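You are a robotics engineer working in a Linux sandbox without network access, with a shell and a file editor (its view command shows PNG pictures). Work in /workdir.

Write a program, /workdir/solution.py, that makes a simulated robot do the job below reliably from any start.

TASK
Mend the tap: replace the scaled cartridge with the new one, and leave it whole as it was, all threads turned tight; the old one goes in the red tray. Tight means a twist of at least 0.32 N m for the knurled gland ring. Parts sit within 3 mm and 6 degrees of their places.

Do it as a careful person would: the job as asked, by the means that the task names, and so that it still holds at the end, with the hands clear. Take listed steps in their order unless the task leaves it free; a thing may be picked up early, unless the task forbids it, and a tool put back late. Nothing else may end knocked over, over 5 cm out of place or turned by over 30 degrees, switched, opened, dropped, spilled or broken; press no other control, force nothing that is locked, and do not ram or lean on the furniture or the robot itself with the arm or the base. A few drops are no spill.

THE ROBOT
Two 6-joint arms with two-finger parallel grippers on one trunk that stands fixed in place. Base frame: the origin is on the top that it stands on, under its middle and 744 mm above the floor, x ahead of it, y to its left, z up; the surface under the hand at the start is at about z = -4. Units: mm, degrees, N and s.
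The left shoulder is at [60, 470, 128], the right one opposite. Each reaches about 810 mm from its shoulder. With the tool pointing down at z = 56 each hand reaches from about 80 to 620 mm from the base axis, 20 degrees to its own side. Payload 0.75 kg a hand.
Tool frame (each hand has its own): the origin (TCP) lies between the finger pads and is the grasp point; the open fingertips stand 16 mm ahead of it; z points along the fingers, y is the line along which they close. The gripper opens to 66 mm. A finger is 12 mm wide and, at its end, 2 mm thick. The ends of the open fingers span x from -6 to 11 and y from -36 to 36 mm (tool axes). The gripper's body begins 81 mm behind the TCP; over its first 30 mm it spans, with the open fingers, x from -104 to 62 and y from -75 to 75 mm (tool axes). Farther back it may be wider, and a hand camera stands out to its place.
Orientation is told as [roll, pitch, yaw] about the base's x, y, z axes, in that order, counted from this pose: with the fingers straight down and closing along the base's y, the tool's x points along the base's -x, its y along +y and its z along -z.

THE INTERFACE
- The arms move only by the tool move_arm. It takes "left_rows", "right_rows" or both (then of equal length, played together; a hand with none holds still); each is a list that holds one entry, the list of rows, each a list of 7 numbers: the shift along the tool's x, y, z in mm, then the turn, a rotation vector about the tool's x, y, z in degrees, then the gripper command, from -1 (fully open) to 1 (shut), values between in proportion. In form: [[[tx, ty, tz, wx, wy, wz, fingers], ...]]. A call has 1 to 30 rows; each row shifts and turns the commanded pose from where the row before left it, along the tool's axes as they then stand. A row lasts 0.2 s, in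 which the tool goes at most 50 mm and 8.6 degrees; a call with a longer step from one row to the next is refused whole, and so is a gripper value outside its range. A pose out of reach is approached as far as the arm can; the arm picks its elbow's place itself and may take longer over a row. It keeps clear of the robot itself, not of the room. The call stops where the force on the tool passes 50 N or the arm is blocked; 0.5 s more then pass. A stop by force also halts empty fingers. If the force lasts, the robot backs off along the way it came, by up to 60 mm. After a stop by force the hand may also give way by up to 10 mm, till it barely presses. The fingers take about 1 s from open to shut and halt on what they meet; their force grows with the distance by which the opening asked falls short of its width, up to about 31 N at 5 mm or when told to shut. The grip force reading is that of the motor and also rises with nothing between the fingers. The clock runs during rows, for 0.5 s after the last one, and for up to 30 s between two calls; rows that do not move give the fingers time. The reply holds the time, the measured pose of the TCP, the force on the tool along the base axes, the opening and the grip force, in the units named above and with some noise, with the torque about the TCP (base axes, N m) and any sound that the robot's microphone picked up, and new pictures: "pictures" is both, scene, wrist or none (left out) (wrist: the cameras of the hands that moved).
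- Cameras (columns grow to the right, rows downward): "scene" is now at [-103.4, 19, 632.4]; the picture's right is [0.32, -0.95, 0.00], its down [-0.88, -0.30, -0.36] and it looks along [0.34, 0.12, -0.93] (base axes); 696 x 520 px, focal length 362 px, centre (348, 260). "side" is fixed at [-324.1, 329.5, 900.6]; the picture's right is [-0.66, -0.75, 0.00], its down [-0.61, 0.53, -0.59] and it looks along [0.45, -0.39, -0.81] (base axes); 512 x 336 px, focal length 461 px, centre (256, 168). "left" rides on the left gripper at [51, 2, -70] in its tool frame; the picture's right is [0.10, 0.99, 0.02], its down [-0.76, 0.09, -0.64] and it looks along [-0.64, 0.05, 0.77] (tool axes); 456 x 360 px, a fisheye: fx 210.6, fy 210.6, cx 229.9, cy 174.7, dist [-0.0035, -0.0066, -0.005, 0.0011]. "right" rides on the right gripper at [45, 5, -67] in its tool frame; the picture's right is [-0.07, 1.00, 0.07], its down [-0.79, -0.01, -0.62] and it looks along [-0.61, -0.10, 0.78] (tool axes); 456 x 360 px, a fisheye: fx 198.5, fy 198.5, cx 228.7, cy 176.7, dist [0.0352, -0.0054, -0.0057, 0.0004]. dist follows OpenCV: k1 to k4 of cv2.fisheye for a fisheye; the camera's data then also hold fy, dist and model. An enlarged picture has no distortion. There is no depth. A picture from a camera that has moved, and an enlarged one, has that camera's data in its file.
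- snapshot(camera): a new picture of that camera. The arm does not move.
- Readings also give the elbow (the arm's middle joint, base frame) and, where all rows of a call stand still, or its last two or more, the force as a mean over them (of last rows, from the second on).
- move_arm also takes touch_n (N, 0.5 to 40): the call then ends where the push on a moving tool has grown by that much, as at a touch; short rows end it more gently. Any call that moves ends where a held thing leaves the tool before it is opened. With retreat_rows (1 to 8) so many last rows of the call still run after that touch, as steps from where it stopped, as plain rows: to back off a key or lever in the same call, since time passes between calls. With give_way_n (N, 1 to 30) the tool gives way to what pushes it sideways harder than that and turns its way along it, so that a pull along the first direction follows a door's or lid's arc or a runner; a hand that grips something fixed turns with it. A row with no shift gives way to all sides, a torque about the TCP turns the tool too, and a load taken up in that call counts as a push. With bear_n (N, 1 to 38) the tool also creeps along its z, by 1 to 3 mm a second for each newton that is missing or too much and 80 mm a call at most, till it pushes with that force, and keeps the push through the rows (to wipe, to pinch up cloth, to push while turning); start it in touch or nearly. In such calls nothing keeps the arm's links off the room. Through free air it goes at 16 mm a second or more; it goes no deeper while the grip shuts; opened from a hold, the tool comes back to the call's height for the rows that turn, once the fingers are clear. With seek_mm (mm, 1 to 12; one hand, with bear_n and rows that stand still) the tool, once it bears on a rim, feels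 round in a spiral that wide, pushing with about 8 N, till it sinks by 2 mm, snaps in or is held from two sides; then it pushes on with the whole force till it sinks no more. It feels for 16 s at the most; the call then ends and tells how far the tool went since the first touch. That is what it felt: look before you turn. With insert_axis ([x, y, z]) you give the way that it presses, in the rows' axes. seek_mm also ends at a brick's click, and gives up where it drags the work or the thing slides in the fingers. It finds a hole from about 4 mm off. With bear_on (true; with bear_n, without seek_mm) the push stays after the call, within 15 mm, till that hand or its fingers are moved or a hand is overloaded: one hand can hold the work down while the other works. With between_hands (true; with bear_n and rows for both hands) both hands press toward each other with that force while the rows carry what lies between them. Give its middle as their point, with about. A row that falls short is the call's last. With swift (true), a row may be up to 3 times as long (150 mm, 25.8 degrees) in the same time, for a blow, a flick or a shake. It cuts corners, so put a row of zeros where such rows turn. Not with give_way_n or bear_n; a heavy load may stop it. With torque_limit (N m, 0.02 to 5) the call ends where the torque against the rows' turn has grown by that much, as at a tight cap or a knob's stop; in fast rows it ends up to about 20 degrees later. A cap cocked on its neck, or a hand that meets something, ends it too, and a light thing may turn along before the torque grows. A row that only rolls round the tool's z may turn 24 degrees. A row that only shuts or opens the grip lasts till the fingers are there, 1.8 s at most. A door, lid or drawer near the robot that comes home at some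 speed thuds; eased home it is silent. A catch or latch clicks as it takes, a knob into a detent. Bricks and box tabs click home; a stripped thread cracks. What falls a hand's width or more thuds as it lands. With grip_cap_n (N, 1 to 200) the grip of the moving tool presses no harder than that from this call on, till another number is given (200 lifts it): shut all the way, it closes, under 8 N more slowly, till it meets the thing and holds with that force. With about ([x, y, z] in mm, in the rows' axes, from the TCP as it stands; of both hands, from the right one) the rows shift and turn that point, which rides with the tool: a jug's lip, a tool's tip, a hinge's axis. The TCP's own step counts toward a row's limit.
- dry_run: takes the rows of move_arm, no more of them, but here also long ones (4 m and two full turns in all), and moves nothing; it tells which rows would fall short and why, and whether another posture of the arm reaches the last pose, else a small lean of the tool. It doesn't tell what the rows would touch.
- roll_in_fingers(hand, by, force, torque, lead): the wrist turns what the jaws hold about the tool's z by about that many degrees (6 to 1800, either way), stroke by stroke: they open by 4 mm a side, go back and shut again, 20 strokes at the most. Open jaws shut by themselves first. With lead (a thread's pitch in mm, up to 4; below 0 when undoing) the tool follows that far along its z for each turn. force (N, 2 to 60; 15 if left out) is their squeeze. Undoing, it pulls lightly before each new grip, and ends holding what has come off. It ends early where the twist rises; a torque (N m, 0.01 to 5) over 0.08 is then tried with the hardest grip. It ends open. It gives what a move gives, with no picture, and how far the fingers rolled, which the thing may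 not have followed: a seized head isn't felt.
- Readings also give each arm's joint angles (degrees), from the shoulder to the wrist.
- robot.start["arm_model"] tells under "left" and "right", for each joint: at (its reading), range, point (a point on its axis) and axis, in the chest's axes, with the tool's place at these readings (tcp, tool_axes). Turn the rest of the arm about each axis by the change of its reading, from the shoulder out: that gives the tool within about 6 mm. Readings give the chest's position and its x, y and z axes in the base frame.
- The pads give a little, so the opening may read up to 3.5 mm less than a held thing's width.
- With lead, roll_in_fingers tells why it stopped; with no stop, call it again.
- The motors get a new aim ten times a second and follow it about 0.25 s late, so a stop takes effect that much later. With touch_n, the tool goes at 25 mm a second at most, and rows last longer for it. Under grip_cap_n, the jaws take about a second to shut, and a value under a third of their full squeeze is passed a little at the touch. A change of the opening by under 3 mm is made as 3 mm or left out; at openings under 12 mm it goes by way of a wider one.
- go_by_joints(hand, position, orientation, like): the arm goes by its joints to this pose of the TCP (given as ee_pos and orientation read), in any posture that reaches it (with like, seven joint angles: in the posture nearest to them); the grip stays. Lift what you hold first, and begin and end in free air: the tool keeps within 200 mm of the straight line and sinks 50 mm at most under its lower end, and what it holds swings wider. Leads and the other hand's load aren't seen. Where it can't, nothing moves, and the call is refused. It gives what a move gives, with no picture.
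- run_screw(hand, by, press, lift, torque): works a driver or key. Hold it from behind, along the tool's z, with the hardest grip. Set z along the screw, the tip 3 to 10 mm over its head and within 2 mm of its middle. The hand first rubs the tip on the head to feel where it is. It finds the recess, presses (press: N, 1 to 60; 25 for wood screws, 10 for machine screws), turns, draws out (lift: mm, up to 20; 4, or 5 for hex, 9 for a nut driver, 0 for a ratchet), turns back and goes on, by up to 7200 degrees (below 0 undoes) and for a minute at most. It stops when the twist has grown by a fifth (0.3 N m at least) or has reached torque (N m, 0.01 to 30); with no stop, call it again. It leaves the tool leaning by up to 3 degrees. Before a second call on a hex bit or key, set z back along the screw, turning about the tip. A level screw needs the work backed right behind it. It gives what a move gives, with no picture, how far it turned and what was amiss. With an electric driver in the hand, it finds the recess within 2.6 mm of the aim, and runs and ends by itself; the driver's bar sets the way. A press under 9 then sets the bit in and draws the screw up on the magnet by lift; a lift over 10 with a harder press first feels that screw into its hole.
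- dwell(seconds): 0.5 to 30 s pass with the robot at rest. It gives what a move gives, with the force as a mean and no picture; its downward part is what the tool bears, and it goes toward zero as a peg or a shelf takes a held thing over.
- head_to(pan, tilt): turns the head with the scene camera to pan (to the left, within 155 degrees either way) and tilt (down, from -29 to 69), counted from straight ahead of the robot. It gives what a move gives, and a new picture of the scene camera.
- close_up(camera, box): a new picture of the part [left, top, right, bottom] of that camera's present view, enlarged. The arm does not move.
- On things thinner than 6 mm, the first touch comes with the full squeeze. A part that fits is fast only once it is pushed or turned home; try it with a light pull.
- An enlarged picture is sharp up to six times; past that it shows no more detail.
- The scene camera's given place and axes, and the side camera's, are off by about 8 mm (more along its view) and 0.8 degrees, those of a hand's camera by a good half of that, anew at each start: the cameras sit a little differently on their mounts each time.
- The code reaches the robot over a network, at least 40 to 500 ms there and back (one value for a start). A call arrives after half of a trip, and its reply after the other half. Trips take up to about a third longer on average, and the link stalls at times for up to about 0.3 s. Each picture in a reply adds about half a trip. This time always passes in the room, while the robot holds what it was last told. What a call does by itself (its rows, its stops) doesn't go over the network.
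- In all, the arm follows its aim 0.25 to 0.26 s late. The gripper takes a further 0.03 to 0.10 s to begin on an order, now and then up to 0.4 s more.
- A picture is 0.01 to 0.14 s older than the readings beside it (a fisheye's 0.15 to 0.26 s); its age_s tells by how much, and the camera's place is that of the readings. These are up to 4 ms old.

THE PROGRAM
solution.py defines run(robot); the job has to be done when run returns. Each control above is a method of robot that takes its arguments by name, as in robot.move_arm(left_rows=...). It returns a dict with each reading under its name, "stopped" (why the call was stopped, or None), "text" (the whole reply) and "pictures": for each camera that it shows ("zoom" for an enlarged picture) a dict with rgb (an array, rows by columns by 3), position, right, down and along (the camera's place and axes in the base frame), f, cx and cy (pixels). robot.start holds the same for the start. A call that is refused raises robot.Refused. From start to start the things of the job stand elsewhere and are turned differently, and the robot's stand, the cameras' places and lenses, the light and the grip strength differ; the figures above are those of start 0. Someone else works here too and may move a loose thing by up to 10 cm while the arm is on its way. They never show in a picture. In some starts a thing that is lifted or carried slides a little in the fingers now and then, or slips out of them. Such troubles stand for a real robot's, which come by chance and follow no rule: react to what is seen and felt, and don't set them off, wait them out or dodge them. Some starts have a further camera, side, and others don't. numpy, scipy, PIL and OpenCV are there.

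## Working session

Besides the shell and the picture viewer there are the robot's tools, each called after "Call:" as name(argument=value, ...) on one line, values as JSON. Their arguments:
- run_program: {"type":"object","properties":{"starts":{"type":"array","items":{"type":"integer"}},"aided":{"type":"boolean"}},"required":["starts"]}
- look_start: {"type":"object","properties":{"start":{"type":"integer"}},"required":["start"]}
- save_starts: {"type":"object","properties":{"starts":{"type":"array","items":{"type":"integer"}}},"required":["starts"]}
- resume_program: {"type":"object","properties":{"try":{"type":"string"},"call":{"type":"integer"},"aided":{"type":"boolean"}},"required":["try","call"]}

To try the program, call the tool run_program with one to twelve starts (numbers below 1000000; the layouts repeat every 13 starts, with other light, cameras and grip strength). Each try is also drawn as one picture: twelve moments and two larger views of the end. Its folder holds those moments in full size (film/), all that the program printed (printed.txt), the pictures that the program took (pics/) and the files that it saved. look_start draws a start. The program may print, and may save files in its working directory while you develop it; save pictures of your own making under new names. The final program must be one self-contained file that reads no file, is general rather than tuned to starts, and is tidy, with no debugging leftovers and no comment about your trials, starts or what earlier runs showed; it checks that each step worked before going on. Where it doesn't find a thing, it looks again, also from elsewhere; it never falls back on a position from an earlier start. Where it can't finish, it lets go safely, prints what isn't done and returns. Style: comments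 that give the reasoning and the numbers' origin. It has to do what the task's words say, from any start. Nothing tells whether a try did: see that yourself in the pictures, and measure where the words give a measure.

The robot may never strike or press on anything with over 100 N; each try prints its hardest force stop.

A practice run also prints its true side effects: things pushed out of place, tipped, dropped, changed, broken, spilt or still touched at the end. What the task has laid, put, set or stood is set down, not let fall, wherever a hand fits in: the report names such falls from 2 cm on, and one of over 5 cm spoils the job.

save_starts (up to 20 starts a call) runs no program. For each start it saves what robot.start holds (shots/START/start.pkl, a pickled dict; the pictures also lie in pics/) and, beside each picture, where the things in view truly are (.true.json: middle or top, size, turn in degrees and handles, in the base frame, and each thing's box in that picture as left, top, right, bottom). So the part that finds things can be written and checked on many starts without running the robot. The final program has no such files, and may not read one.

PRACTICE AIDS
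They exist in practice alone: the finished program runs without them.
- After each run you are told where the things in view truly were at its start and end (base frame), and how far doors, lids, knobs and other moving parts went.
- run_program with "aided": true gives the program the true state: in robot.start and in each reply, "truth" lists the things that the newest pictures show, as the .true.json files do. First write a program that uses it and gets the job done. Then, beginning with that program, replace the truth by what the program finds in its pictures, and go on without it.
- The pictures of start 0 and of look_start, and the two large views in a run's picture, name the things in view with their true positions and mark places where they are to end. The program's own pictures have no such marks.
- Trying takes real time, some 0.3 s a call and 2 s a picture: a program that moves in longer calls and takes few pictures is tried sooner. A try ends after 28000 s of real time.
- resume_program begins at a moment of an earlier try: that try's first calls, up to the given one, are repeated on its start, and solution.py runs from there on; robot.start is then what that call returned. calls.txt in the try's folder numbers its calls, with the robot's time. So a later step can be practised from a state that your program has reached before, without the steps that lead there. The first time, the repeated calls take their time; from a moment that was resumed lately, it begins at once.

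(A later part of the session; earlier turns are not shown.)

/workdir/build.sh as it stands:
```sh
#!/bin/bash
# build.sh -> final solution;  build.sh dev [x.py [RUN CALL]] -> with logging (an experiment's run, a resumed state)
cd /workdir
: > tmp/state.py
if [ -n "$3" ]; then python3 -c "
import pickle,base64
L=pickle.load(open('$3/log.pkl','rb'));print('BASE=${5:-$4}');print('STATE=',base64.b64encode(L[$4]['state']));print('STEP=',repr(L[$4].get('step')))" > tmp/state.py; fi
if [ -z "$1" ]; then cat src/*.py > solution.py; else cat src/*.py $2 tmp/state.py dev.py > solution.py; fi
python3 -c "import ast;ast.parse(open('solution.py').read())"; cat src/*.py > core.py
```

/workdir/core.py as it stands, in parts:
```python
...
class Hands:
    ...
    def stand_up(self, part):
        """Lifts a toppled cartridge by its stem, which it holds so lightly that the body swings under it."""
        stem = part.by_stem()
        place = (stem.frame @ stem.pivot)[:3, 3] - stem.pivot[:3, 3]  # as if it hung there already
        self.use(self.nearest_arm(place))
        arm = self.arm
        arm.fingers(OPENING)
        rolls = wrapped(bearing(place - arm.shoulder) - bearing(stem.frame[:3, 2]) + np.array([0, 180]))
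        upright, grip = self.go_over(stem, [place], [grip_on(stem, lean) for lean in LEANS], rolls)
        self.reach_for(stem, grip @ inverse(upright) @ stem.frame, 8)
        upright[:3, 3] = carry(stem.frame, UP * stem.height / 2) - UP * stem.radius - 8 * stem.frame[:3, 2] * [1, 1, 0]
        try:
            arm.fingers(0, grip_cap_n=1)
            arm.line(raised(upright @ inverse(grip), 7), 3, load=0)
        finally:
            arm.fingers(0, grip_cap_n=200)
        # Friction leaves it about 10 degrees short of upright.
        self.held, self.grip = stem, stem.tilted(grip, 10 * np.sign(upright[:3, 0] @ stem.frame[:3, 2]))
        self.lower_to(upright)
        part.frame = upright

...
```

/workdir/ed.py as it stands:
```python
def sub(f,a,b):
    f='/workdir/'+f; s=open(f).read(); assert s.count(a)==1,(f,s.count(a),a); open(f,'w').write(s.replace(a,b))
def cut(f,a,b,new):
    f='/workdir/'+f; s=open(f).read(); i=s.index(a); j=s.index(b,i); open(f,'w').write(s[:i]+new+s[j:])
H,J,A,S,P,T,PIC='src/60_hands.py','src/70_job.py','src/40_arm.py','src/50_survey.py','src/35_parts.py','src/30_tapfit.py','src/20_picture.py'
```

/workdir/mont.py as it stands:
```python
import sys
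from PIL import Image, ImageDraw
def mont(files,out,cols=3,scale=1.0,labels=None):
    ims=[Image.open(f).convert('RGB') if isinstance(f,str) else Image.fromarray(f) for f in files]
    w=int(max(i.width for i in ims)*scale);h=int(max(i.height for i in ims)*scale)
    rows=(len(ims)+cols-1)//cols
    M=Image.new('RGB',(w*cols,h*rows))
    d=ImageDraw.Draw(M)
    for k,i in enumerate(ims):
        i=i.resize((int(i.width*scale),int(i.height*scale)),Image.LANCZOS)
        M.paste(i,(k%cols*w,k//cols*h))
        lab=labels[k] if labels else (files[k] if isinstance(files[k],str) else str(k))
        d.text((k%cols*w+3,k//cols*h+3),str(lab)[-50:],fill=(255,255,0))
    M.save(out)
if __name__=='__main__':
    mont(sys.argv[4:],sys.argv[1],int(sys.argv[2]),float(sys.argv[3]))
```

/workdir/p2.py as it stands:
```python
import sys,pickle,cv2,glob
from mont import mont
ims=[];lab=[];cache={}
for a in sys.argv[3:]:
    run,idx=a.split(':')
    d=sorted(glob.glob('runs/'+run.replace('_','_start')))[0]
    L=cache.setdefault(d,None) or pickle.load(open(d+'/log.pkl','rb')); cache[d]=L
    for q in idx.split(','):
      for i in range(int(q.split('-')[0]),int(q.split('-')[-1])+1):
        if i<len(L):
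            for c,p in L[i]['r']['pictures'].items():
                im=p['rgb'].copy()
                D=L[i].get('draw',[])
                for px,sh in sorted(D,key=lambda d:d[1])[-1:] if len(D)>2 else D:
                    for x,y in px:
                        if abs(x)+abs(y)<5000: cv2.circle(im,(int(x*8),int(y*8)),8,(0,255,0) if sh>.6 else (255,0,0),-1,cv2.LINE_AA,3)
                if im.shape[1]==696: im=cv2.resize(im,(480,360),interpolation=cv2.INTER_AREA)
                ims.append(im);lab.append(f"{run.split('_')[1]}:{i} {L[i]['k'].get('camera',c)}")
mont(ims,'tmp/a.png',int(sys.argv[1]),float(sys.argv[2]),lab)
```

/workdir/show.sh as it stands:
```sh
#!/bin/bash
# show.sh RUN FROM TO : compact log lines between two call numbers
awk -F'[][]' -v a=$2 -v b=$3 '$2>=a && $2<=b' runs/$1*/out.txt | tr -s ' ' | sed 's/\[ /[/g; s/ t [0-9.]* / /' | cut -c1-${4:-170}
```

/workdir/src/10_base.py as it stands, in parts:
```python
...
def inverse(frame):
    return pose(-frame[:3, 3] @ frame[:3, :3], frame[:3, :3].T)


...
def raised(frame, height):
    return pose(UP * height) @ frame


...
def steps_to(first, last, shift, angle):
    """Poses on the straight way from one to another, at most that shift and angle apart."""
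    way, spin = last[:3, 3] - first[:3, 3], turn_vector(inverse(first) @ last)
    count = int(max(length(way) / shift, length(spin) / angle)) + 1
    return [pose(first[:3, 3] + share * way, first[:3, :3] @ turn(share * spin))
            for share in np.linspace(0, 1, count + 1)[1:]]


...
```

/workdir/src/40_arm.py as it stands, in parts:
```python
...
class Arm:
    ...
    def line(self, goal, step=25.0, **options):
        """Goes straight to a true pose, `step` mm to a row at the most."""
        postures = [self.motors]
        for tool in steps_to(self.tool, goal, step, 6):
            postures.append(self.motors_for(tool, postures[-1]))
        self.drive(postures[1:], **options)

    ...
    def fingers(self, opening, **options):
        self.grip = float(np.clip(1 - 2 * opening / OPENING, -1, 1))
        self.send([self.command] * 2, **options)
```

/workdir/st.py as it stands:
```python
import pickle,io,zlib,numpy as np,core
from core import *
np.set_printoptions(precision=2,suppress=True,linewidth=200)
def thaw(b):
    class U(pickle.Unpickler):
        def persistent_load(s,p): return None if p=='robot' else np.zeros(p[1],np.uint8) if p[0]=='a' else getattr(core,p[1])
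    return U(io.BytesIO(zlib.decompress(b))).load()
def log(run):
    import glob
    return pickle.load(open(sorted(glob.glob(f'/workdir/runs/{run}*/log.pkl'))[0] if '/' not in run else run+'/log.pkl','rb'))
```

```bash
cd /workdir; ./show.sh 036_start106 234 282 165 | sed 's/blue:.*//'; rm -f tmp/a.png; python3 p2.py 4 0.7 036_106:240-286
```

```text
[234] l [162.3 2.6 140.6] [-1.5 0.4 -147.3] F [2.8 -10.3 5.2] Tz 0.0 w 0.0 19.1 stopped in row 7 (left hand): the held thing left the tool; the commanded pose is now
[234] TROUBLE stopped in row 7 (left hand): the held thing left the tool; the commanded pose is now the measured one ['bin_old', 'fetch', 'pick_up', 'rise']
[234] TRUTH scaled:[112, 84, 6] y43 t82 
[235] l [162.3 2.8 140.7] [-1.6 0.5 -147.3] F [-1.2 3.3 -7.7] Tz 0.0 w 0.0 19.4
[236] l [162.3 2.8 140.7] [-1.6 0.4 -147.3] F [-0.4 0.5 -6.3] Tz 0.0 w 33.0 0.0
[237] l [162. 2.3 181.4] [-1.3 0.1 -147.2] F [0.9 -0.6 -8.8] Tz 0.05 w 33.0 0.0
[237] ===== bin_old
[238] l [273.1 396.3 334.1] [-0.7 -0.6 -19.8] F [9.3 -3.3 8. ] Tz 0.05 w 33.0 0.1
[241] SEE loose scaled share 0.58 moved [0.2 -0.08 2.83] [4.81 -0.2 ] centre [114.7 82.9 8.3] tilt 81.8 ([112.0, 84.0, 6.0], 82)
[242] l [273.3 397.2 334.2] [-0.7 -0.7 -19.6] F [6.9 -1.7 3.5] Tz 0.06 w 65.9 0.0
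[244] l [92.6 127.3 220.7] [1.2 0.8 157.5] F [-1. -1.1 7. ] Tz 0.0 w 65.9 0.0
[245] l [96. 106.2 185.7] [0.4 1.3 129.8] F [1. 0. 5.4] Tz 0.01 w 65.9 0.1
[246] l [95.4 102.9 110. ] [0.4 0.6 130.1] F [0. -2.1 7.2] Tz 0.01 w 65.9 0.0
[247] SEE loose scaled share 0.54 moved [-0.66 -1.55 0.78] [-0.74 0.07] centre [115.1 84.2 8.7] tilt 82.1 ([112.0, 84.0, 6.0], 82)
[248] l [95.4 104.1 61. ] [0.4 0.6 131. ] F [-0.5 -1.7 5.9] Tz -0.06 w 65.9 0.1
[249] SEE loose scaled share 0.53 moved [-0.9 -0.19 0.23] [0.44 0.22] centre [115.3 84.5 8.8] tilt 82.2 ([112.0, 84.0, 6.0], 82)
[250] l [95.8 104.2 59.6] [0.3 0.5 131.2] F [-0.6 -3.1 5.8] Tz 0.03 w 15.2 0.1
[251] l [98. 106.5 31.9] [0.1 0.2 130.3] F [-1.7 0.4 6.1] Tz 0.02 w 15.2 0.0
[252] l [98.6 105.7 24.1] [0.1 0.2 130.6] F [0.4 -2.4 6.9] Tz -0.05 w 15.2 0.0
[253] l [98.3 105.7 23.9] [0.1 0.1 130.6] F [-0.4 6. 2.5] Tz -0.06 w 15.2 0.2
[254] SEE loose scaled share 0.63 moved [0.48 0.37 -0.39] [0.68 0.02] centre [115.5 84.3 7.4] tilt 82.0 ([112.0, 84.0, 6.0], 82)
[255] l [97.7 105.7 24.1] [0.1 0.1 130.5] F [0.4 7.2 3.1] Tz -0.06 w 7.4 3.1
[256] l [118.6 80.4 67.2] [0.1 0. 129.8] F [-2.7 14. -1.6] Tz 0.02 w 6.7 25.6
[257] l [118.7 80.1 67.3] [0.1 0. 129.8] F [-3. 13.5 -2.6] Tz 0.05 w 6.7 25.0
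[258] SEE held scaled share 0.33 moved [10.89 -1.56 -4.32] [-1.14 -7.83] centre [120.1 79.9 25. ] tilt 2.4 ([132.0, 60.0, 42.0], 66)
[259] l [119. 78.2 63.4] [0.1 -9.9 130. ] F [-3.8 13.5 -2. ] Tz 0.03 w 6.7 25.4
[260] l [121. 77.9 62.4] [-0. -9.8 130.3] F [0.2 2.9 4. ] Tz -0.07 w 6.7 25.5
[261] l [120.8 78.6 61.2] [-0. -9.9 130.3] F [1.6 -3.8 3.9] Tz -0.07 w 6.7 25.3
[262] l [120.4 78.7 59.2] [0. -9.9 129.9] F [-0.9 9.4 -0.2] Tz -0.03 w 6.7 24.8
[263] l [120.2 78.9 58.3] [-0.1 -10.1 130.2] F [-1. 6.6 2.7] Tz -0.11 w 6.7 25.7
[264] l [120.4 78. 57.7] [0.1 -9.9 130.2] F [0.3 -0.7 3.9] Tz -0.05 w 6.7 25.5
[265] l [121.3 79.3 56.6] [-0.1 -9.8 130.2] F [1.6 -4. 4.3] Tz 0.0 w 6.7 25.7
[266] l [121.1 79.5 53.5] [-0.3 -10.2 130.2] F [-2. 12.8 1.2] Tz -0.06 w 6.7 25.3
[267] l [121. 78.7 52.6] [-0. -9.9 130.3] F [2.3 -6.7 3. ] Tz -0.07 w 6.7 25.9
[268] l [120.7 78.2 52.5] [0.1 -9.7 130.2] F [0.4 -0.9 3.6] Tz -0.07 w 6.7 25.2
[269] l [120.8 78.5 50.5] [-0.1 -10. 130.2] F [-2.3 5.5 1.4] Tz 0.07 w 6.7 25.1
[269] TROUBLE there is nothing under the old cartridge ['bin_old', 'fetch', 'stand_up', 'lower_to']
[269] TRUTH scaled:[131, 62, 21] y47 t56 
[270] l [121.5 78.4 174.1] [-0.7 -10.2 130.3] F [-0.2 -1.4 -10. ] Tz -0.01 w 6.7 25.5
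[270] ===== bin_old
[271] l [217.1 306.8 333.2] [-0.6 -0.3 -46. ] F [6.3 -7.1 8.6] Tz 0.07 w 6.7 25.4
[272] l [274. 394.2 332.8] [-0.7 -0.2 -19.7] F [8. -3.2 7.5] Tz 0.02 w 6.7 25.3
[275] l [48.7 227.4 180.5] [-0.3 -10.9 -32.4] F [-1.8 -11.5 4. ] Tz 0.03 w 6.7 25.2
[276] TROUBLE the place for the old cartridge has changed ['bin_old', 'set_down', 'check_ground']
[276] TRUTH scaled:[28, 236, 151] y-116 t55 
[276] ===== bin_old
[277] l [283.7 391. 326.7] [-1.2 1.2 -20.4] F [8.3 -3.1 4.5] Tz 0.1 w 6.7 25.4
[280] l [48. 227.7 179.8] [-0.2 -10.4 -32.7] F [-1.5 -11.2 4.2] Tz 0.04 w 6.7 25.0
[281] TROUBLE the place for the old cartridge has changed ['bin_old', 'set_down', 'check_ground']
[281] TRUTH scaled:[28, 236, 150] y-116 t55 
[281] ===== withdraw
[282] l [281.8 391.8 327.1] [-0.7 1. -20. ] F [8.5 -3.1 8. ] Tz 0.06 w 6.7 25.3
```

View /workdir/tmp/a.png

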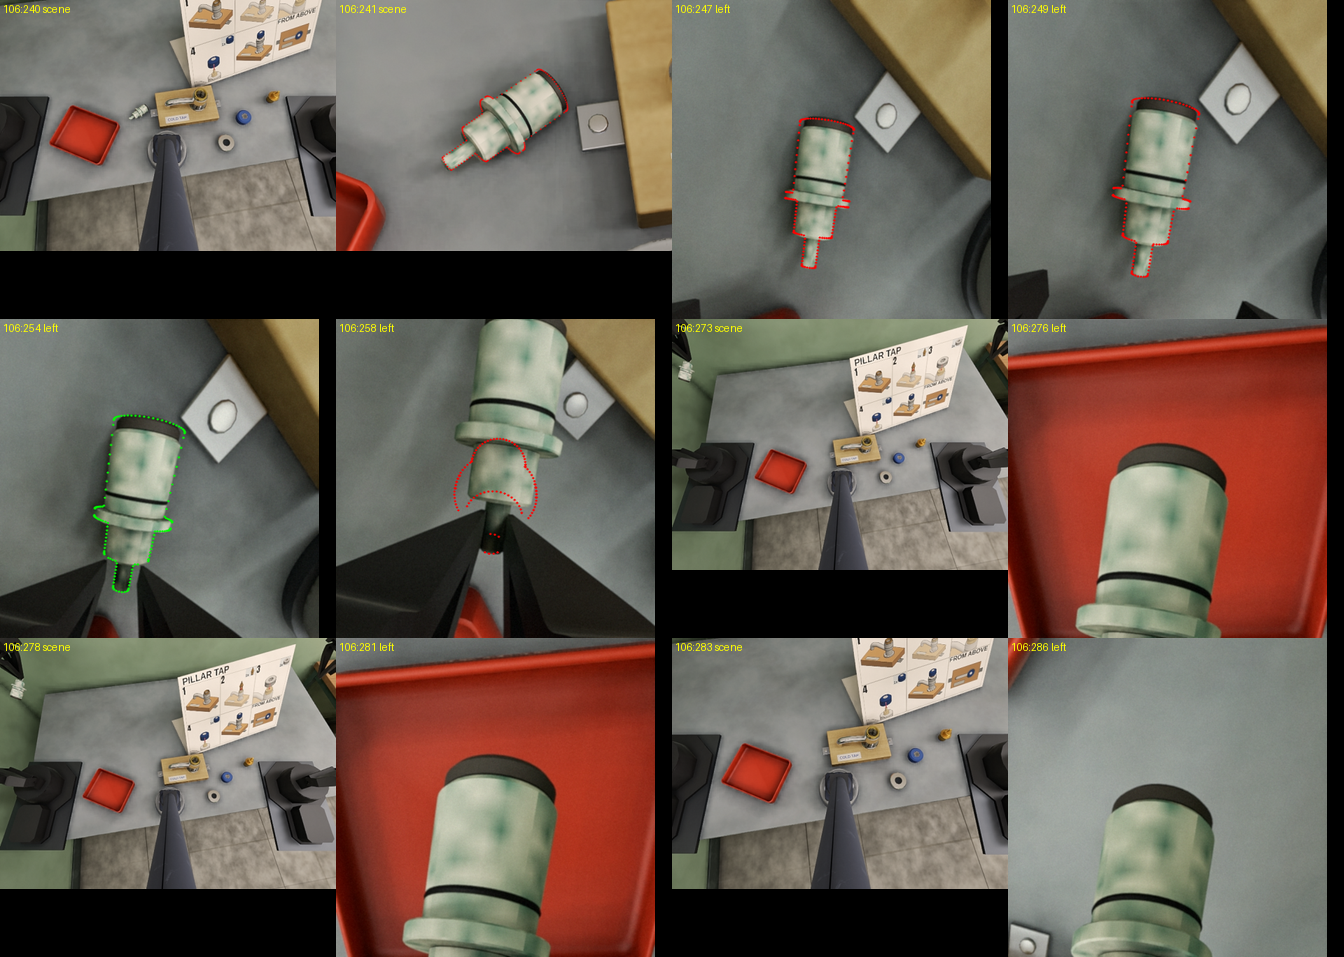

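```bash
cd /workdir && python3 - <<'E'
from ed import *
sub(H,'''            arm.line(raised(upright @ inverse(grip), 7), 3, load=0)
''','''            arm.fingers(0, grip_cap_n=1)
            for g in steps_to(arm.tool, raised(upright @ inverse(grip), 7), 12, 9):
                arm.line(g, 3, load=0, grip_cap_n=1)
''')
E
./build.sh dev "" runs/036_start106 237; python3 - <<'E'
from st import *
L=log('036_start106')
for i in (255,256,257):
    k=L[i]['k'];print({a:(b if 'rows' not in a else (len(b[0]),b[0][0][-1])) for a,b in k.items()},L[i]['r']['clock'])
print(L[253]['r']['clock'])
L=log('035_start127')
for i in (288,290,291,292):
    k=L[i]['k'];print({a:(b if 'rows' not in a else (len(b[0]),b[0][0][-1])) for a,b in k.items()},L[i]['r']['clock'])
E
```

```text
{'left_rows': (2, 1.0), 'grip_cap_n': 1} 423.2
{'left_rows': (20, 1.0)} 427.9
{'left_rows': (2, 1.0), 'grip_cap_n': 200} 429.1
421.2
{'right_rows': (4, 0.5454545454545454)} 476.4
{'right_rows': (2, 1.0), 'grip_cap_n': 1} 478.3
{'right_rows': (2, 1.0), 'grip_cap_n': 1} 479.5
{'right_rows': (5, 1.0)} 481.2
```

Call:
resume_program(try="036_start106", call=237, aided=true)

```text
start 106: the program ran to its end; ended at 599 s after 112 calls; force stops 0; side effects: cw cartridge old is still touched; picture: runs/037_start106/film.png
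truly, at the start (base frame, mm): new cartridge middle [158.0, -313.0, 22.0], turned -94.0 degrees; knurled gland ring middle [137.0, -90.0, 88.0], turned 109.0 degrees; blue tap knob middle [137.0, -90.0, 119.0], turned -81.0 degrees; red tray top [48.0, 228.0, -6.0], turned -111.0 degrees; leaflet middle [358.0, -244.0, 125.0], turned -69.0 degrees
truly, at the end (base frame, mm): new cartridge middle [158.0, -313.0, 22.0], turned -94.0 degrees; knurled gland ring middle [26.0, -165.0, -2.0], turned 38.0 degrees; blue tap knob middle [99.0, -222.0, 2.0], turned -29.0 degrees; scaled cartridge middle [156.0, 134.0, 145.0], turned -155.0 degrees; red tray top [48.0, 228.0, -6.0], turned -111.0 degrees; red tray middle [48.0, 228.0, 5.0], turned -111.0 degrees; leaflet middle [358.0, -244.0, 125.0], turned -69.0 degrees
247 bin_old Trouble: the old cartridge is not where it was
286 bin_old Trouble: there is nothing under the old cartridge
293 bin_old Trouble: the place for the old cartridge has changed
298 bin_old Trouble: the place for the old cartridge has changed
318 withdraw Trouble: there is nothing under the old cartridge
338 withdraw Trouble: there is nothing under the old cartridge
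344 withdraw Trouble: the place for the old cartridge has changed
349 withdraw Trouble: the place for the old cartridge has changed
Not done: put the old cartridge in the red tray; fit the new cartridge; screw the gland ring tight; press the knob on; leave the old cartridge in the red tray; get the hands clear
```

```bash
cd /workdir && ./show.sh 037 252 280 165 | sed 's/blue:.*//'
```

```text
[253] SEE loose scaled share 0.2 moved [-16.98 7.96 0.03] [0.07 -0.01] centre [117.1 67.8 34.2] tilt 0.1 ([112.0, 84.0, 6.0], 82)
[254] SEE loose scaled share 0.61 moved [0.27 -0.33 3.66] [4.82 -0.19] centre [114.7 82.9 8.3] tilt 81.8 ([112.0, 84.0, 6.0], 82)
[255] l [277.7 395.4 334.6] [-1.2 -0.9 -19.6] F [6.4 -3.2 3.3] Tz 0.1 w 65.9 0.1
[257] l [94. 125.2 214. ] [0.4 0.2 157.6] F [-0.4 1.6 4. ] Tz -0.01 w 65.9 0.0
[258] l [96.7 104.9 179.6] [-0.1 0.6 129.8] F [-0.5 -0.9 5.8] Tz -0.02 w 65.9 0.1
[259] l [96.6 104.3 103.6] [-0.1 0.4 129.8] F [-0.8 -1.8 6.5] Tz -0.08 w 65.9 0.1
[260] SEE loose scaled share 0.55 moved [-0.69 -1.75 1.13] [-0.86 0.2 ] centre [115. 84.5 8.7] tilt 82.2 ([112.0, 84.0, 6.0], 82)
[261] l [97. 106.5 56.8] [-0.1 0.3 131.1] F [-0.9 -2. 6.6] Tz -0.09 w 65.9 0.0
[262] SEE loose scaled share 0.61 moved [-0.98 0.15 -0.28] [0.83 0.22] centre [115.4 84.4 8.8] tilt 82.2 ([112.0, 84.0, 6.0], 82)
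[263] l [97. 106.5 55.5] [0.2 0.2 131.6] F [-0.9 0.3 4.3] Tz -0.06 w 15.2 0.2
[264] l [97.6 105.8 30.2] [0. 0.1 130.1] F [-0.4 -2. 5.2] Tz -0.03 w 15.2 0.0
[265] l [97.7 105.5 24.2] [0.1 0.1 130.1] F [0.4 -2.2 5.4] Tz -0.1 w 15.2 0.0
[266] SEE loose scaled share 0.7 moved [0.28 0.03 -0.27] [0.2 0.08] centre [115.6 84.3 7.6] tilt 82.1 ([112.0, 84.0, 6.0], 82)
[267] l [97.5 105.4 22.8] [0.1 0.1 130.4] F [-0.3 -1. 4.4] Tz -0.05 w 7.4 3.1
[268] l [97.5 105.4 22.8] [0.1 0.1 130.4] F [-0.1 -1.1 5.9] Tz -0.01 w 7.4 2.8
[269] l [101.1 101.6 30. ] [-0.2 -0. 130.3] F [-1. 2.8 -8. ] Tz 0.07 w 7.4 3.4
[270] l [104.1 97.4 37.6] [-0.2 -0.2 130.4] F [-1. 0.3 -10.6] Tz 0.07 w 7.4 2.8
[271] l [108.9 91. 47.2] [-0.2 -0.3 130. ] F [-1.5 2.2 -8.4] Tz 0.08 w 7.4 3.8
[272] l [114.5 85.9 56.3] [-0. -0.2 130. ] F [-1.2 1.5 -8. ] Tz 0.1 w 7.4 2.9
[273] l [118.2 80.6 66.6] [-0.2 0. 129.9] F [-1.6 -0.3 -2.3] Tz 0.07 w 7.4 3.5
[274] l [119.1 80.7 66.5] [-0. -0.1 129.8] F [-0.9 0.3 -1.7] Tz -0.08 w 6.4 33.0
[275] SEE held scaled share 0.27 moved [-1.16 -1.81 -8.05] [-0.78 -2.26] centre [126.9 73.5 22.4] tilt 7.7 ([134.0, 59.0, 49.0], 82)
[276] l [119.7 79.5 63. ] [0. -10.2 130.1] F [-4.5 14.6 -1.5] Tz 0.04 w 6.4 33.0
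[277] l [120.6 77.4 61.1] [0.2 -9.8 130.3] F [0. 0.6 3.4] Tz -0.05 w 6.4 33.1
[278] l [120.6 77.7 60.9] [0.1 -9.8 130. ] F [0.3 -3.3 2.4] Tz -0.01 w 6.4 32.7
[279] l [121.3 78.3 59.6] [-0.2 -9.8 130.5] F [0.5 -1.7 4.8] Tz 0.02 w 6.4 33.0
[280] l [121.3 78.2 59.4] [-0.1 -9.8 130.1] F [1.3 -1.3 4.3] Tz -0.02 w 6.4 32.9
```

```bash
cd /workdir && cat tune3.py | head -40; sed -n 1,30p tune.py
```

```text
from refit import *
name=sys.argv[1]
def make(p,scale):
    if name=='ring': pr=[(p[4],p[5]),(p[4],p[0]),(p[1],p[2])];mk=[(p[3],p[2]),(p[4],p[0])]
    if name=='cart': pr=[(p[0],p[11]),(p[0],p[2]),(p[9],p[2]),(p[9],p[3]),(p[4],p[3]),(p[4],p[5]),(p[6],p[5]),(p[6],p[7]),(p[8],p[10])];mk=[(p[8],p[10]),(p[1],p[12])]
    return Part('',None,scale,pr,mk,0,(1,1))
p=np.array({'ring':[14.2,21.3,16,10.2,22.8,0]}.get(name,[11.2,8.8,28.5,31.7,9.3,46,3.65,61.3,2.9,14.8,62.5,0,46.5]))
D=[d for d in collect(sorted(glob.glob('runs/030_*'))) if name in d['name'] and d['sh']>.44]
for d in D: d['F']=inverse(d['f1'] if d['kind']=='held' else pose([*d['f1'][:2,3],d['f0'][2,3]]))@d['pic'].frame
p0=p.copy()
for it in range(7):
    A=np.eye(len(p))*30;b=(p0-p)*30;S={}
    for d in D:
        pic,hid,F=d['pic'],d['hid'],d['F'];part=make(p,d['scale'])
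        sp=np.array([3,3,.5,.05,.05,.01]) if d['kind']!='held' else np.array([3,3,3,1,1,.01])
        if d['kind']=='scene': sp[2]=.01
        F,inf,sh=fit_edges(pic,pic.rgb,lambda f:part.edges(pic,f,hid),F,sp,(10,7,5) if it==0 else (5,));d['F']=F
        Q=pic.frame@inverse(F);S.setdefault(d['kind']+str(d['neartap']),[]).append([sh,carry(Q,UP*31.25*d['scale'] if name=='cart' else UP*8)[2]-d['true'][2]])
        if sh<.4: continue
        pts,tg=part.edges(pic,F,hid);px,nm=edge_normals(pic,pts,tg,F);fo,st=nearby_edges(pic.rgb,px,nm,7)
        r=((fo-px)*nm).sum(1);w=(st>.025)/(1+(r/2)**2)
        rz=np.c_[length(pts[:,:2]),pts[:,2]];allr=np.vstack([part.profile,part.marks])
        k=length(rz[:,None]-allr).argmin(1);onrim=length(rz-allr[k])<1e-6
        k=np.where(onrim,k,abs(rz[:,:1]-part.profile[:,0]).argmin(1))
        J=[]
        for j in range(len(p)):
            q=make(p+.01*np.eye(len(p))[j],d['scale']);dd=(np.vstack([q.profile,q.marks])-allr)[k]
            J.append(((pic.pixels(pts+np.c_[unit(pts[:,:2])*dd[:,:1],dd[:,1]*onrim],F)-px)*nm).sum(1)/.01)
        J=np.array(J).T;K=np.array([((pic.pixels(pts,nudge(.01*a)@F)-px)*nm).sum(1)/.01 for a in np.eye(6)]).T
        M=np.diag(w)-(K*w[:,None])@np.linalg.inv(K.T*w@K+np.diag(1/sp**2))@(K.T*w)
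        A+=J.T@M@J;b+=J.T@M@r
    p=p+np.linalg.solve(A,b)
    if it%2==0: print(p)
for k,v in S.items(): print(k,np.min(v,0)[0].round(2),np.mean(v,0),np.std(v,0))
from st import *
from mont import mont
def tr(L,i,name):
    for e in L[:i+1][::-1]:
        for t in e['r'].get('truth') or []:
            if name in t['name']: return t
V={'knob':[('006_start1',[38,41,51,61,65]),('009_start1',[236])],
   'ring':[('009_start1',[210,212,215,217,220,221,223,235,236])],
   'scaled':[('009_start1',[224,227,229,234,238,240,252]),('014_start1',[270,273])],
   'new':[('014_start1',[277]),('015_start1',[53,58])]+[(f'016_start{k}/',[-1]) for k in(0,2,3,4,5,6,7,9,11)]}
def truetap(n):
    import json
    T=json.load(open(f'shots/{n}/pics/000_scene.true.json'))
    T=T['things'] if isinstance(T,dict) else T
    z=[t for t in T if 'foot_top_z' in t and ('tray' in t['name'] or 'new' in t['name'])][0]['foot_top_z'][0]
    xy={0:(111,-55),1:(107,-121),2:(137,-90),3:(119,-40),4:(114,-108),5:(121,-21),6:(116,-125),7:(130,-104),8:(119,-126),9:(93,119),10:(139,-104),11:(139,-121),12:(128,-122)}[n%13]
    return np.array([*xy,z])
def views(name):
    for r,ix in V[name]:
        L=log('runs/'+r)
        for i in ix:
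            i%=len(L);e=L[i]
            if 'frame' not in e: print('no',i);continue
            t=tr(L,i,name if name!='scaled' else 'old')or tr(L,i,'scaled');pic=Picture(e['r']['pictures']['zoom'],e['frame'])
            P=pose([*t['centre'][:2],t['foot_top_z'][0]])
            cam=e['k']['camera']
            P[:3,3]+=e['tap'][:3,3]-truetap(int(r.split('start')[1].strip('/')))
            hid=np.zeros(pic.value.shape,np.uint8)
            if cam!='scene':
                hid=cv2.dilate(pic.covered([carry(e['tools'][cam],s) for s in finger_solids(e['widths'][cam])]),np.ones((13,13),np.uint8))
```

```bash
cd /workdir && wc -l src/*.py dev.py && cat src/10_base.py src/20_picture.py
```

```text
  103 src/10_base.py
  165 src/20_picture.py
  105 src/30_tapfit.py
  106 src/35_parts.py
  219 src/40_arm.py
  134 src/50_survey.py
  429 src/60_hands.py
  236 src/70_job.py
  120 dev.py
 1617 total
import contextlib
import copy
import itertools

import cv2
import numpy as np
from scipy import ndimage
from scipy.optimize import least_squares
from scipy.spatial.transform import Rotation


class Trouble(Exception):
    """A step did not work."""


class Overload(Trouble):
    """The robot has stopped a move at its force limit."""


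# ---------------------------------------------------------------- geometry
# A pose is a 4 x 4 matrix. Lengths are in mm, angles in degrees.

UP = np.array([0.0, 0.0, 1.0])
FINGERS_DOWN = np.diag([-1.0, 1.0, -1.0])  # the tool's axes at orientation 0


def turn(vector):
    return cv2.Rodrigues(np.radians(np.asarray(vector, float)))[0]


def turn_vector(matrix):
    return Rotation.from_matrix(matrix[:3, :3]).as_rotvec(degrees=True)


def pose(place=(0, 0, 0), axes=None):
    out = np.eye(4)
    out[:3, 3] = place
    if axes is not None:
        out[:3, :3] = axes
    return out


def nudge(six):
    """The pose of a shift (first three) and a turn (last three)."""
    return pose(six[:3], turn(six[3:]))


def inverse(frame):
    return pose(-frame[:3, 3] @ frame[:3, :3], frame[:3, :3].T)


def carry(frame, points):
    return np.asarray(points, float) @ frame[:3, :3].T + frame[:3, 3]


def raised(frame, height):
    return pose(UP * height) @ frame


def spun(frame, angle, about):
    """The frame turned about the vertical through a point."""
    return pose(about, turn(UP * angle)) @ pose(-np.asarray(about)) @ frame


def steps_to(first, last, shift, angle):
    """Poses on the straight way from one to another, at most that shift and angle apart."""
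    way, spin = last[:3, 3] - first[:3, 3], turn_vector(inverse(first) @ last)
    count = int(max(length(way) / shift, length(spin) / angle)) + 1
    return [pose(first[:3, 3] + share * way, first[:3, :3] @ turn(share * spin))
            for share in np.linspace(0, 1, count + 1)[1:]]


def length(vectors):
    return np.linalg.norm(vectors, axis=-1)


def unit(vectors):
    vectors = np.asarray(vectors, float)
    return vectors / (length(vectors)[..., None] + 1e-12)


def bearing(vector):
    return np.degrees(np.arctan2(vector[1], vector[0]))


def wrapped(angle):
    return (angle + 180.0) % 360.0 - 180.0


def circle(radius, height, angles=np.arange(0, 360, 15)):
    a = np.radians(angles)
    return np.c_[radius * np.cos(a), radius * np.sin(a), np.full(len(a), height)]


def tool_down(place, yaw, lean=0.0):
    """The tool pointing down, or leaning about the line along which it closes."""
    return pose(place, turn(UP * yaw) @ FINGERS_DOWN @ turn([0, lean, 0]))


def grid(*steps):
    return np.stack(np.meshgrid(*steps, indexing="ij"), -1).reshape(-1, len(steps)).astype(float)


# ---------------------------------------------------------------- pictures

def told_frame(data):
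    """A camera's pose as the robot tells it."""
    axes = np.array([data["right"], data["down"], data["along"]]).T
    return pose(data["position"], Rotation.from_matrix(axes).as_matrix())


class Picture:
    """A picture without distortion, scaled so that the grey table is (1, 1, 1)."""

    def __init__(self, data, frame):
        self.frame = frame
        self.f = data["f"]
        self.centre = np.array([data["cx"], data["cy"]]) - 0.5  # counted in pixel middles
        raw = np.asarray(data["rgb"], np.float32)
        self.rgb = cv2.GaussianBlur(raw, (0, 0), 0.8) / self.table_colour(raw)
        self.size = np.array(raw.shape[1::-1])
        hsv = cv2.cvtColor(self.rgb, cv2.COLOR_RGB2HSV)
        self.hue, self.saturation, self.value = hsv.transpose(2, 0, 1)

    @staticmethod
    def table_colour(raw):
        """The commonest nearly neutral colour; casts reach a saturation of 0.2."""
        colours = cv2.blur(raw, (5, 5))[::4, ::4].reshape(-1, 3) + 1
        top = colours.max(1)
        neutral = (top > 65) & (colours.min(1) > 0.73 * top)
        if neutral.sum() < 100:
            return np.full(3, 140, np.float32)
        colours = colours[neutral]
        tints = colours / colours.sum(1, keepdims=True)
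        off = length(tints - np.median(tints, axis=0))
        return np.median(colours[off <= np.median(off)], axis=0)

    def pixels(self, points, frame=None):
        """Where points show; `frame` is the camera's pose in their axes."""
        frame = self.frame if frame is None else frame
        seen = (np.asarray(points, float) - frame[:3, 3]) @ frame[:3, :3]
        return seen[..., :2] / np.maximum(seen[..., 2:], 1.0) * self.f + self.centre

    def rays(self, pixels):
        flat = (np.asarray(pixels, float) - self.centre) / self.f
        return flat @ self.frame[:3, :2].T + self.frame[:3, 2]

    def on_level(self, pixels, height):
        rays = self.rays(pixels)
        return self.frame[:3, 3] + rays * (height - self.frame[2, 3]) / rays[..., 2:]

    def shows(self, pixels, margin=3):
        return ((pixels >= margin) & (pixels <= self.size - 1 - margin)).all(-1)

    def coloured(self, colour):
        hue, spread, saturation = colour
        return ((abs(wrapped(self.hue - hue)) < spread)
                & (self.saturation > saturation) & (self.value > 0.2))

    def grey(self):
        """What looks like the table, be it in shadow."""
        return (self.saturation < 0.2) & (self.value > 0.45)

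    def black(self, grow=7):
        """The robot's own parts, with a border."""
        mask = ((self.value < 0.4) & (self.saturation * self.value < 0.1)).astype(np.uint8)
        return cv2.dilate(mask, np.ones((grow, grow), np.uint8))

    def covered(self, solids, frame=None):
        """The mask of convex solids, each given by its points."""
        mask = np.zeros(self.value.shape, np.uint8)
        for points in solids:
            corners = np.clip(self.pixels(points, frame), -9999, 9999).round().astype(np.int32)
            cv2.fillConvexPoly(mask, cv2.convexHull(corners), 1)
        return mask


def sample(image, pixels):
    pixels = np.asarray(pixels, np.float32)
    if not len(pixels):
        return np.zeros(0)
    values = cv2.remap(image, pixels.reshape(len(pixels), -1, 2), None, cv2.INTER_LINEAR,
                       borderMode=cv2.BORDER_REPLICATE)
    return values.reshape(pixels.shape[:-1] + image.shape[2:])


# A model's edges are given as points and directions, such that the inside is
# on the left as the picture shows it. `frame` is the camera's pose in the
# model's axes. An image is either a plane that is greater inside, or in colour.

def line_points(first, last, count):
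    """Points along an edge, short of its corners, and its direction at each."""
    first, last = np.array(first, float), np.array(last, float)
    shares = np.linspace(0.05, 0.95, count)[:, None]
    return first + shares * (last - first), np.tile(unit(last - first), (count, 1))


def joined(edges):
    return [np.vstack(column) for column in zip(*edges)]


def edge_normals(picture, points, tangents, frame):
    pixels = picture.pixels(points, frame)
    along = unit(picture.pixels(points + 0.1 * tangents, frame) - pixels)
    return pixels, np.c_[-along[:, 1], along[:, 0]]


def nearby_edges(image, pixels, normals, reach):
    """The outermost clear edge within `reach` pixels along each normal, and its steepness."""
    steps = np.arange(reach + 1, -reach - 1.01, -0.5)
    values = sample(image, pixels[:, None] + normals[:, None] * steps[:, None])
    slopes = 2 * ndimage.gaussian_filter1d(values, 1.5, axis=1, order=1)
    slopes = length(slopes) if image.ndim == 3 else slopes
    clear = slopes[:, 1:-1] >= (0.4 if image.ndim == 3 else 1) * slopes[:, 1:-1].max(1, keepdims=True)
    best = (clear & (slopes[:, 1:-1] >= slopes[:, 2:])).argmax(1) + 1
    before, peak, after = (slopes[np.arange(len(best)), best + k] for k in (-1, 0, 1))
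    fraction = np.clip((before - after) / (2 * (before - 2 * peak + after) - 1e-9), -1, 1)
    return pixels + normals * (steps[best] - 0.5 * fraction)[:, None], peak


def shift_onto(picture, image, edges, frame, shifts, gap):
    """Shifts the model by that one of `shifts` which gives most contrast across its edges."""
    points, tangents = edges
    if len(points) < 20:
        return frame
    _, normals = edge_normals(picture, points, tangents, frame)
    pixels = picture.pixels(points + shifts[:, None], frame)
    smooth = cv2.GaussianBlur(image, (0, 0), gap / 2)
    contrast = sample(smooth, pixels - gap * normals) - sample(smooth, pixels + gap * normals)
    contrast = length(contrast) if image.ndim == 3 else contrast
    scores = (np.tanh(2 * contrast) * picture.shows(pixels)).mean(1)
    return pose(-shifts[scores.argmax()]) @ frame


def fit_edges(picture, image, edges_from, frame, spreads, reaches):
    """Refines `frame`, which may be off by about `spreads` (shift and turn of the model).

    Gives the pose, its information matrix and the share of the edge points in
    view that lie close to the model.
    """
    total = np.zeros(6)
    for reach in reaches:
        points, tangents = edges_from(frame)
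        if len(points) < 20:
            return frame, None, 0.0
        pixels, normals = edge_normals(picture, points, tangents, frame)
        found, steepness = nearby_edges(image, pixels, normals, reach)
        use = picture.shows(pixels) & (steepness > 0.025)
        if use.sum() < 20:
            return frame, None, 0.0

        def misses(six):
            off = picture.pixels(points[use], nudge(six) @ frame) - found[use]
            return np.r_[(off * normals[use]).sum(1), (total + six) / spreads]

        # Gauss-Newton steps in which stray edges count ever less.
        six, count = np.zeros(6), use.sum()
        rates = np.array([misses(1e-3 * axis) - misses(six) for axis in np.eye(6)]).T / 1e-3
        for width in reach * np.array([1, 0.5, 0.3, 0.2, 0.2, 0.2]):
            miss = misses(six)
            weights = np.r_[1 / (1 + (miss[:count] / width) ** 2), np.ones(6)]
            information = rates.T * weights @ rates
            six = six - np.linalg.solve(information, rates.T @ (weights * miss))
        close = abs(misses(six)[:count]) < reach / 3
        frame, total = nudge(six) @ frame, total + six
    return frame, information, close.sum() / picture.shows(pixels).sum()
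```

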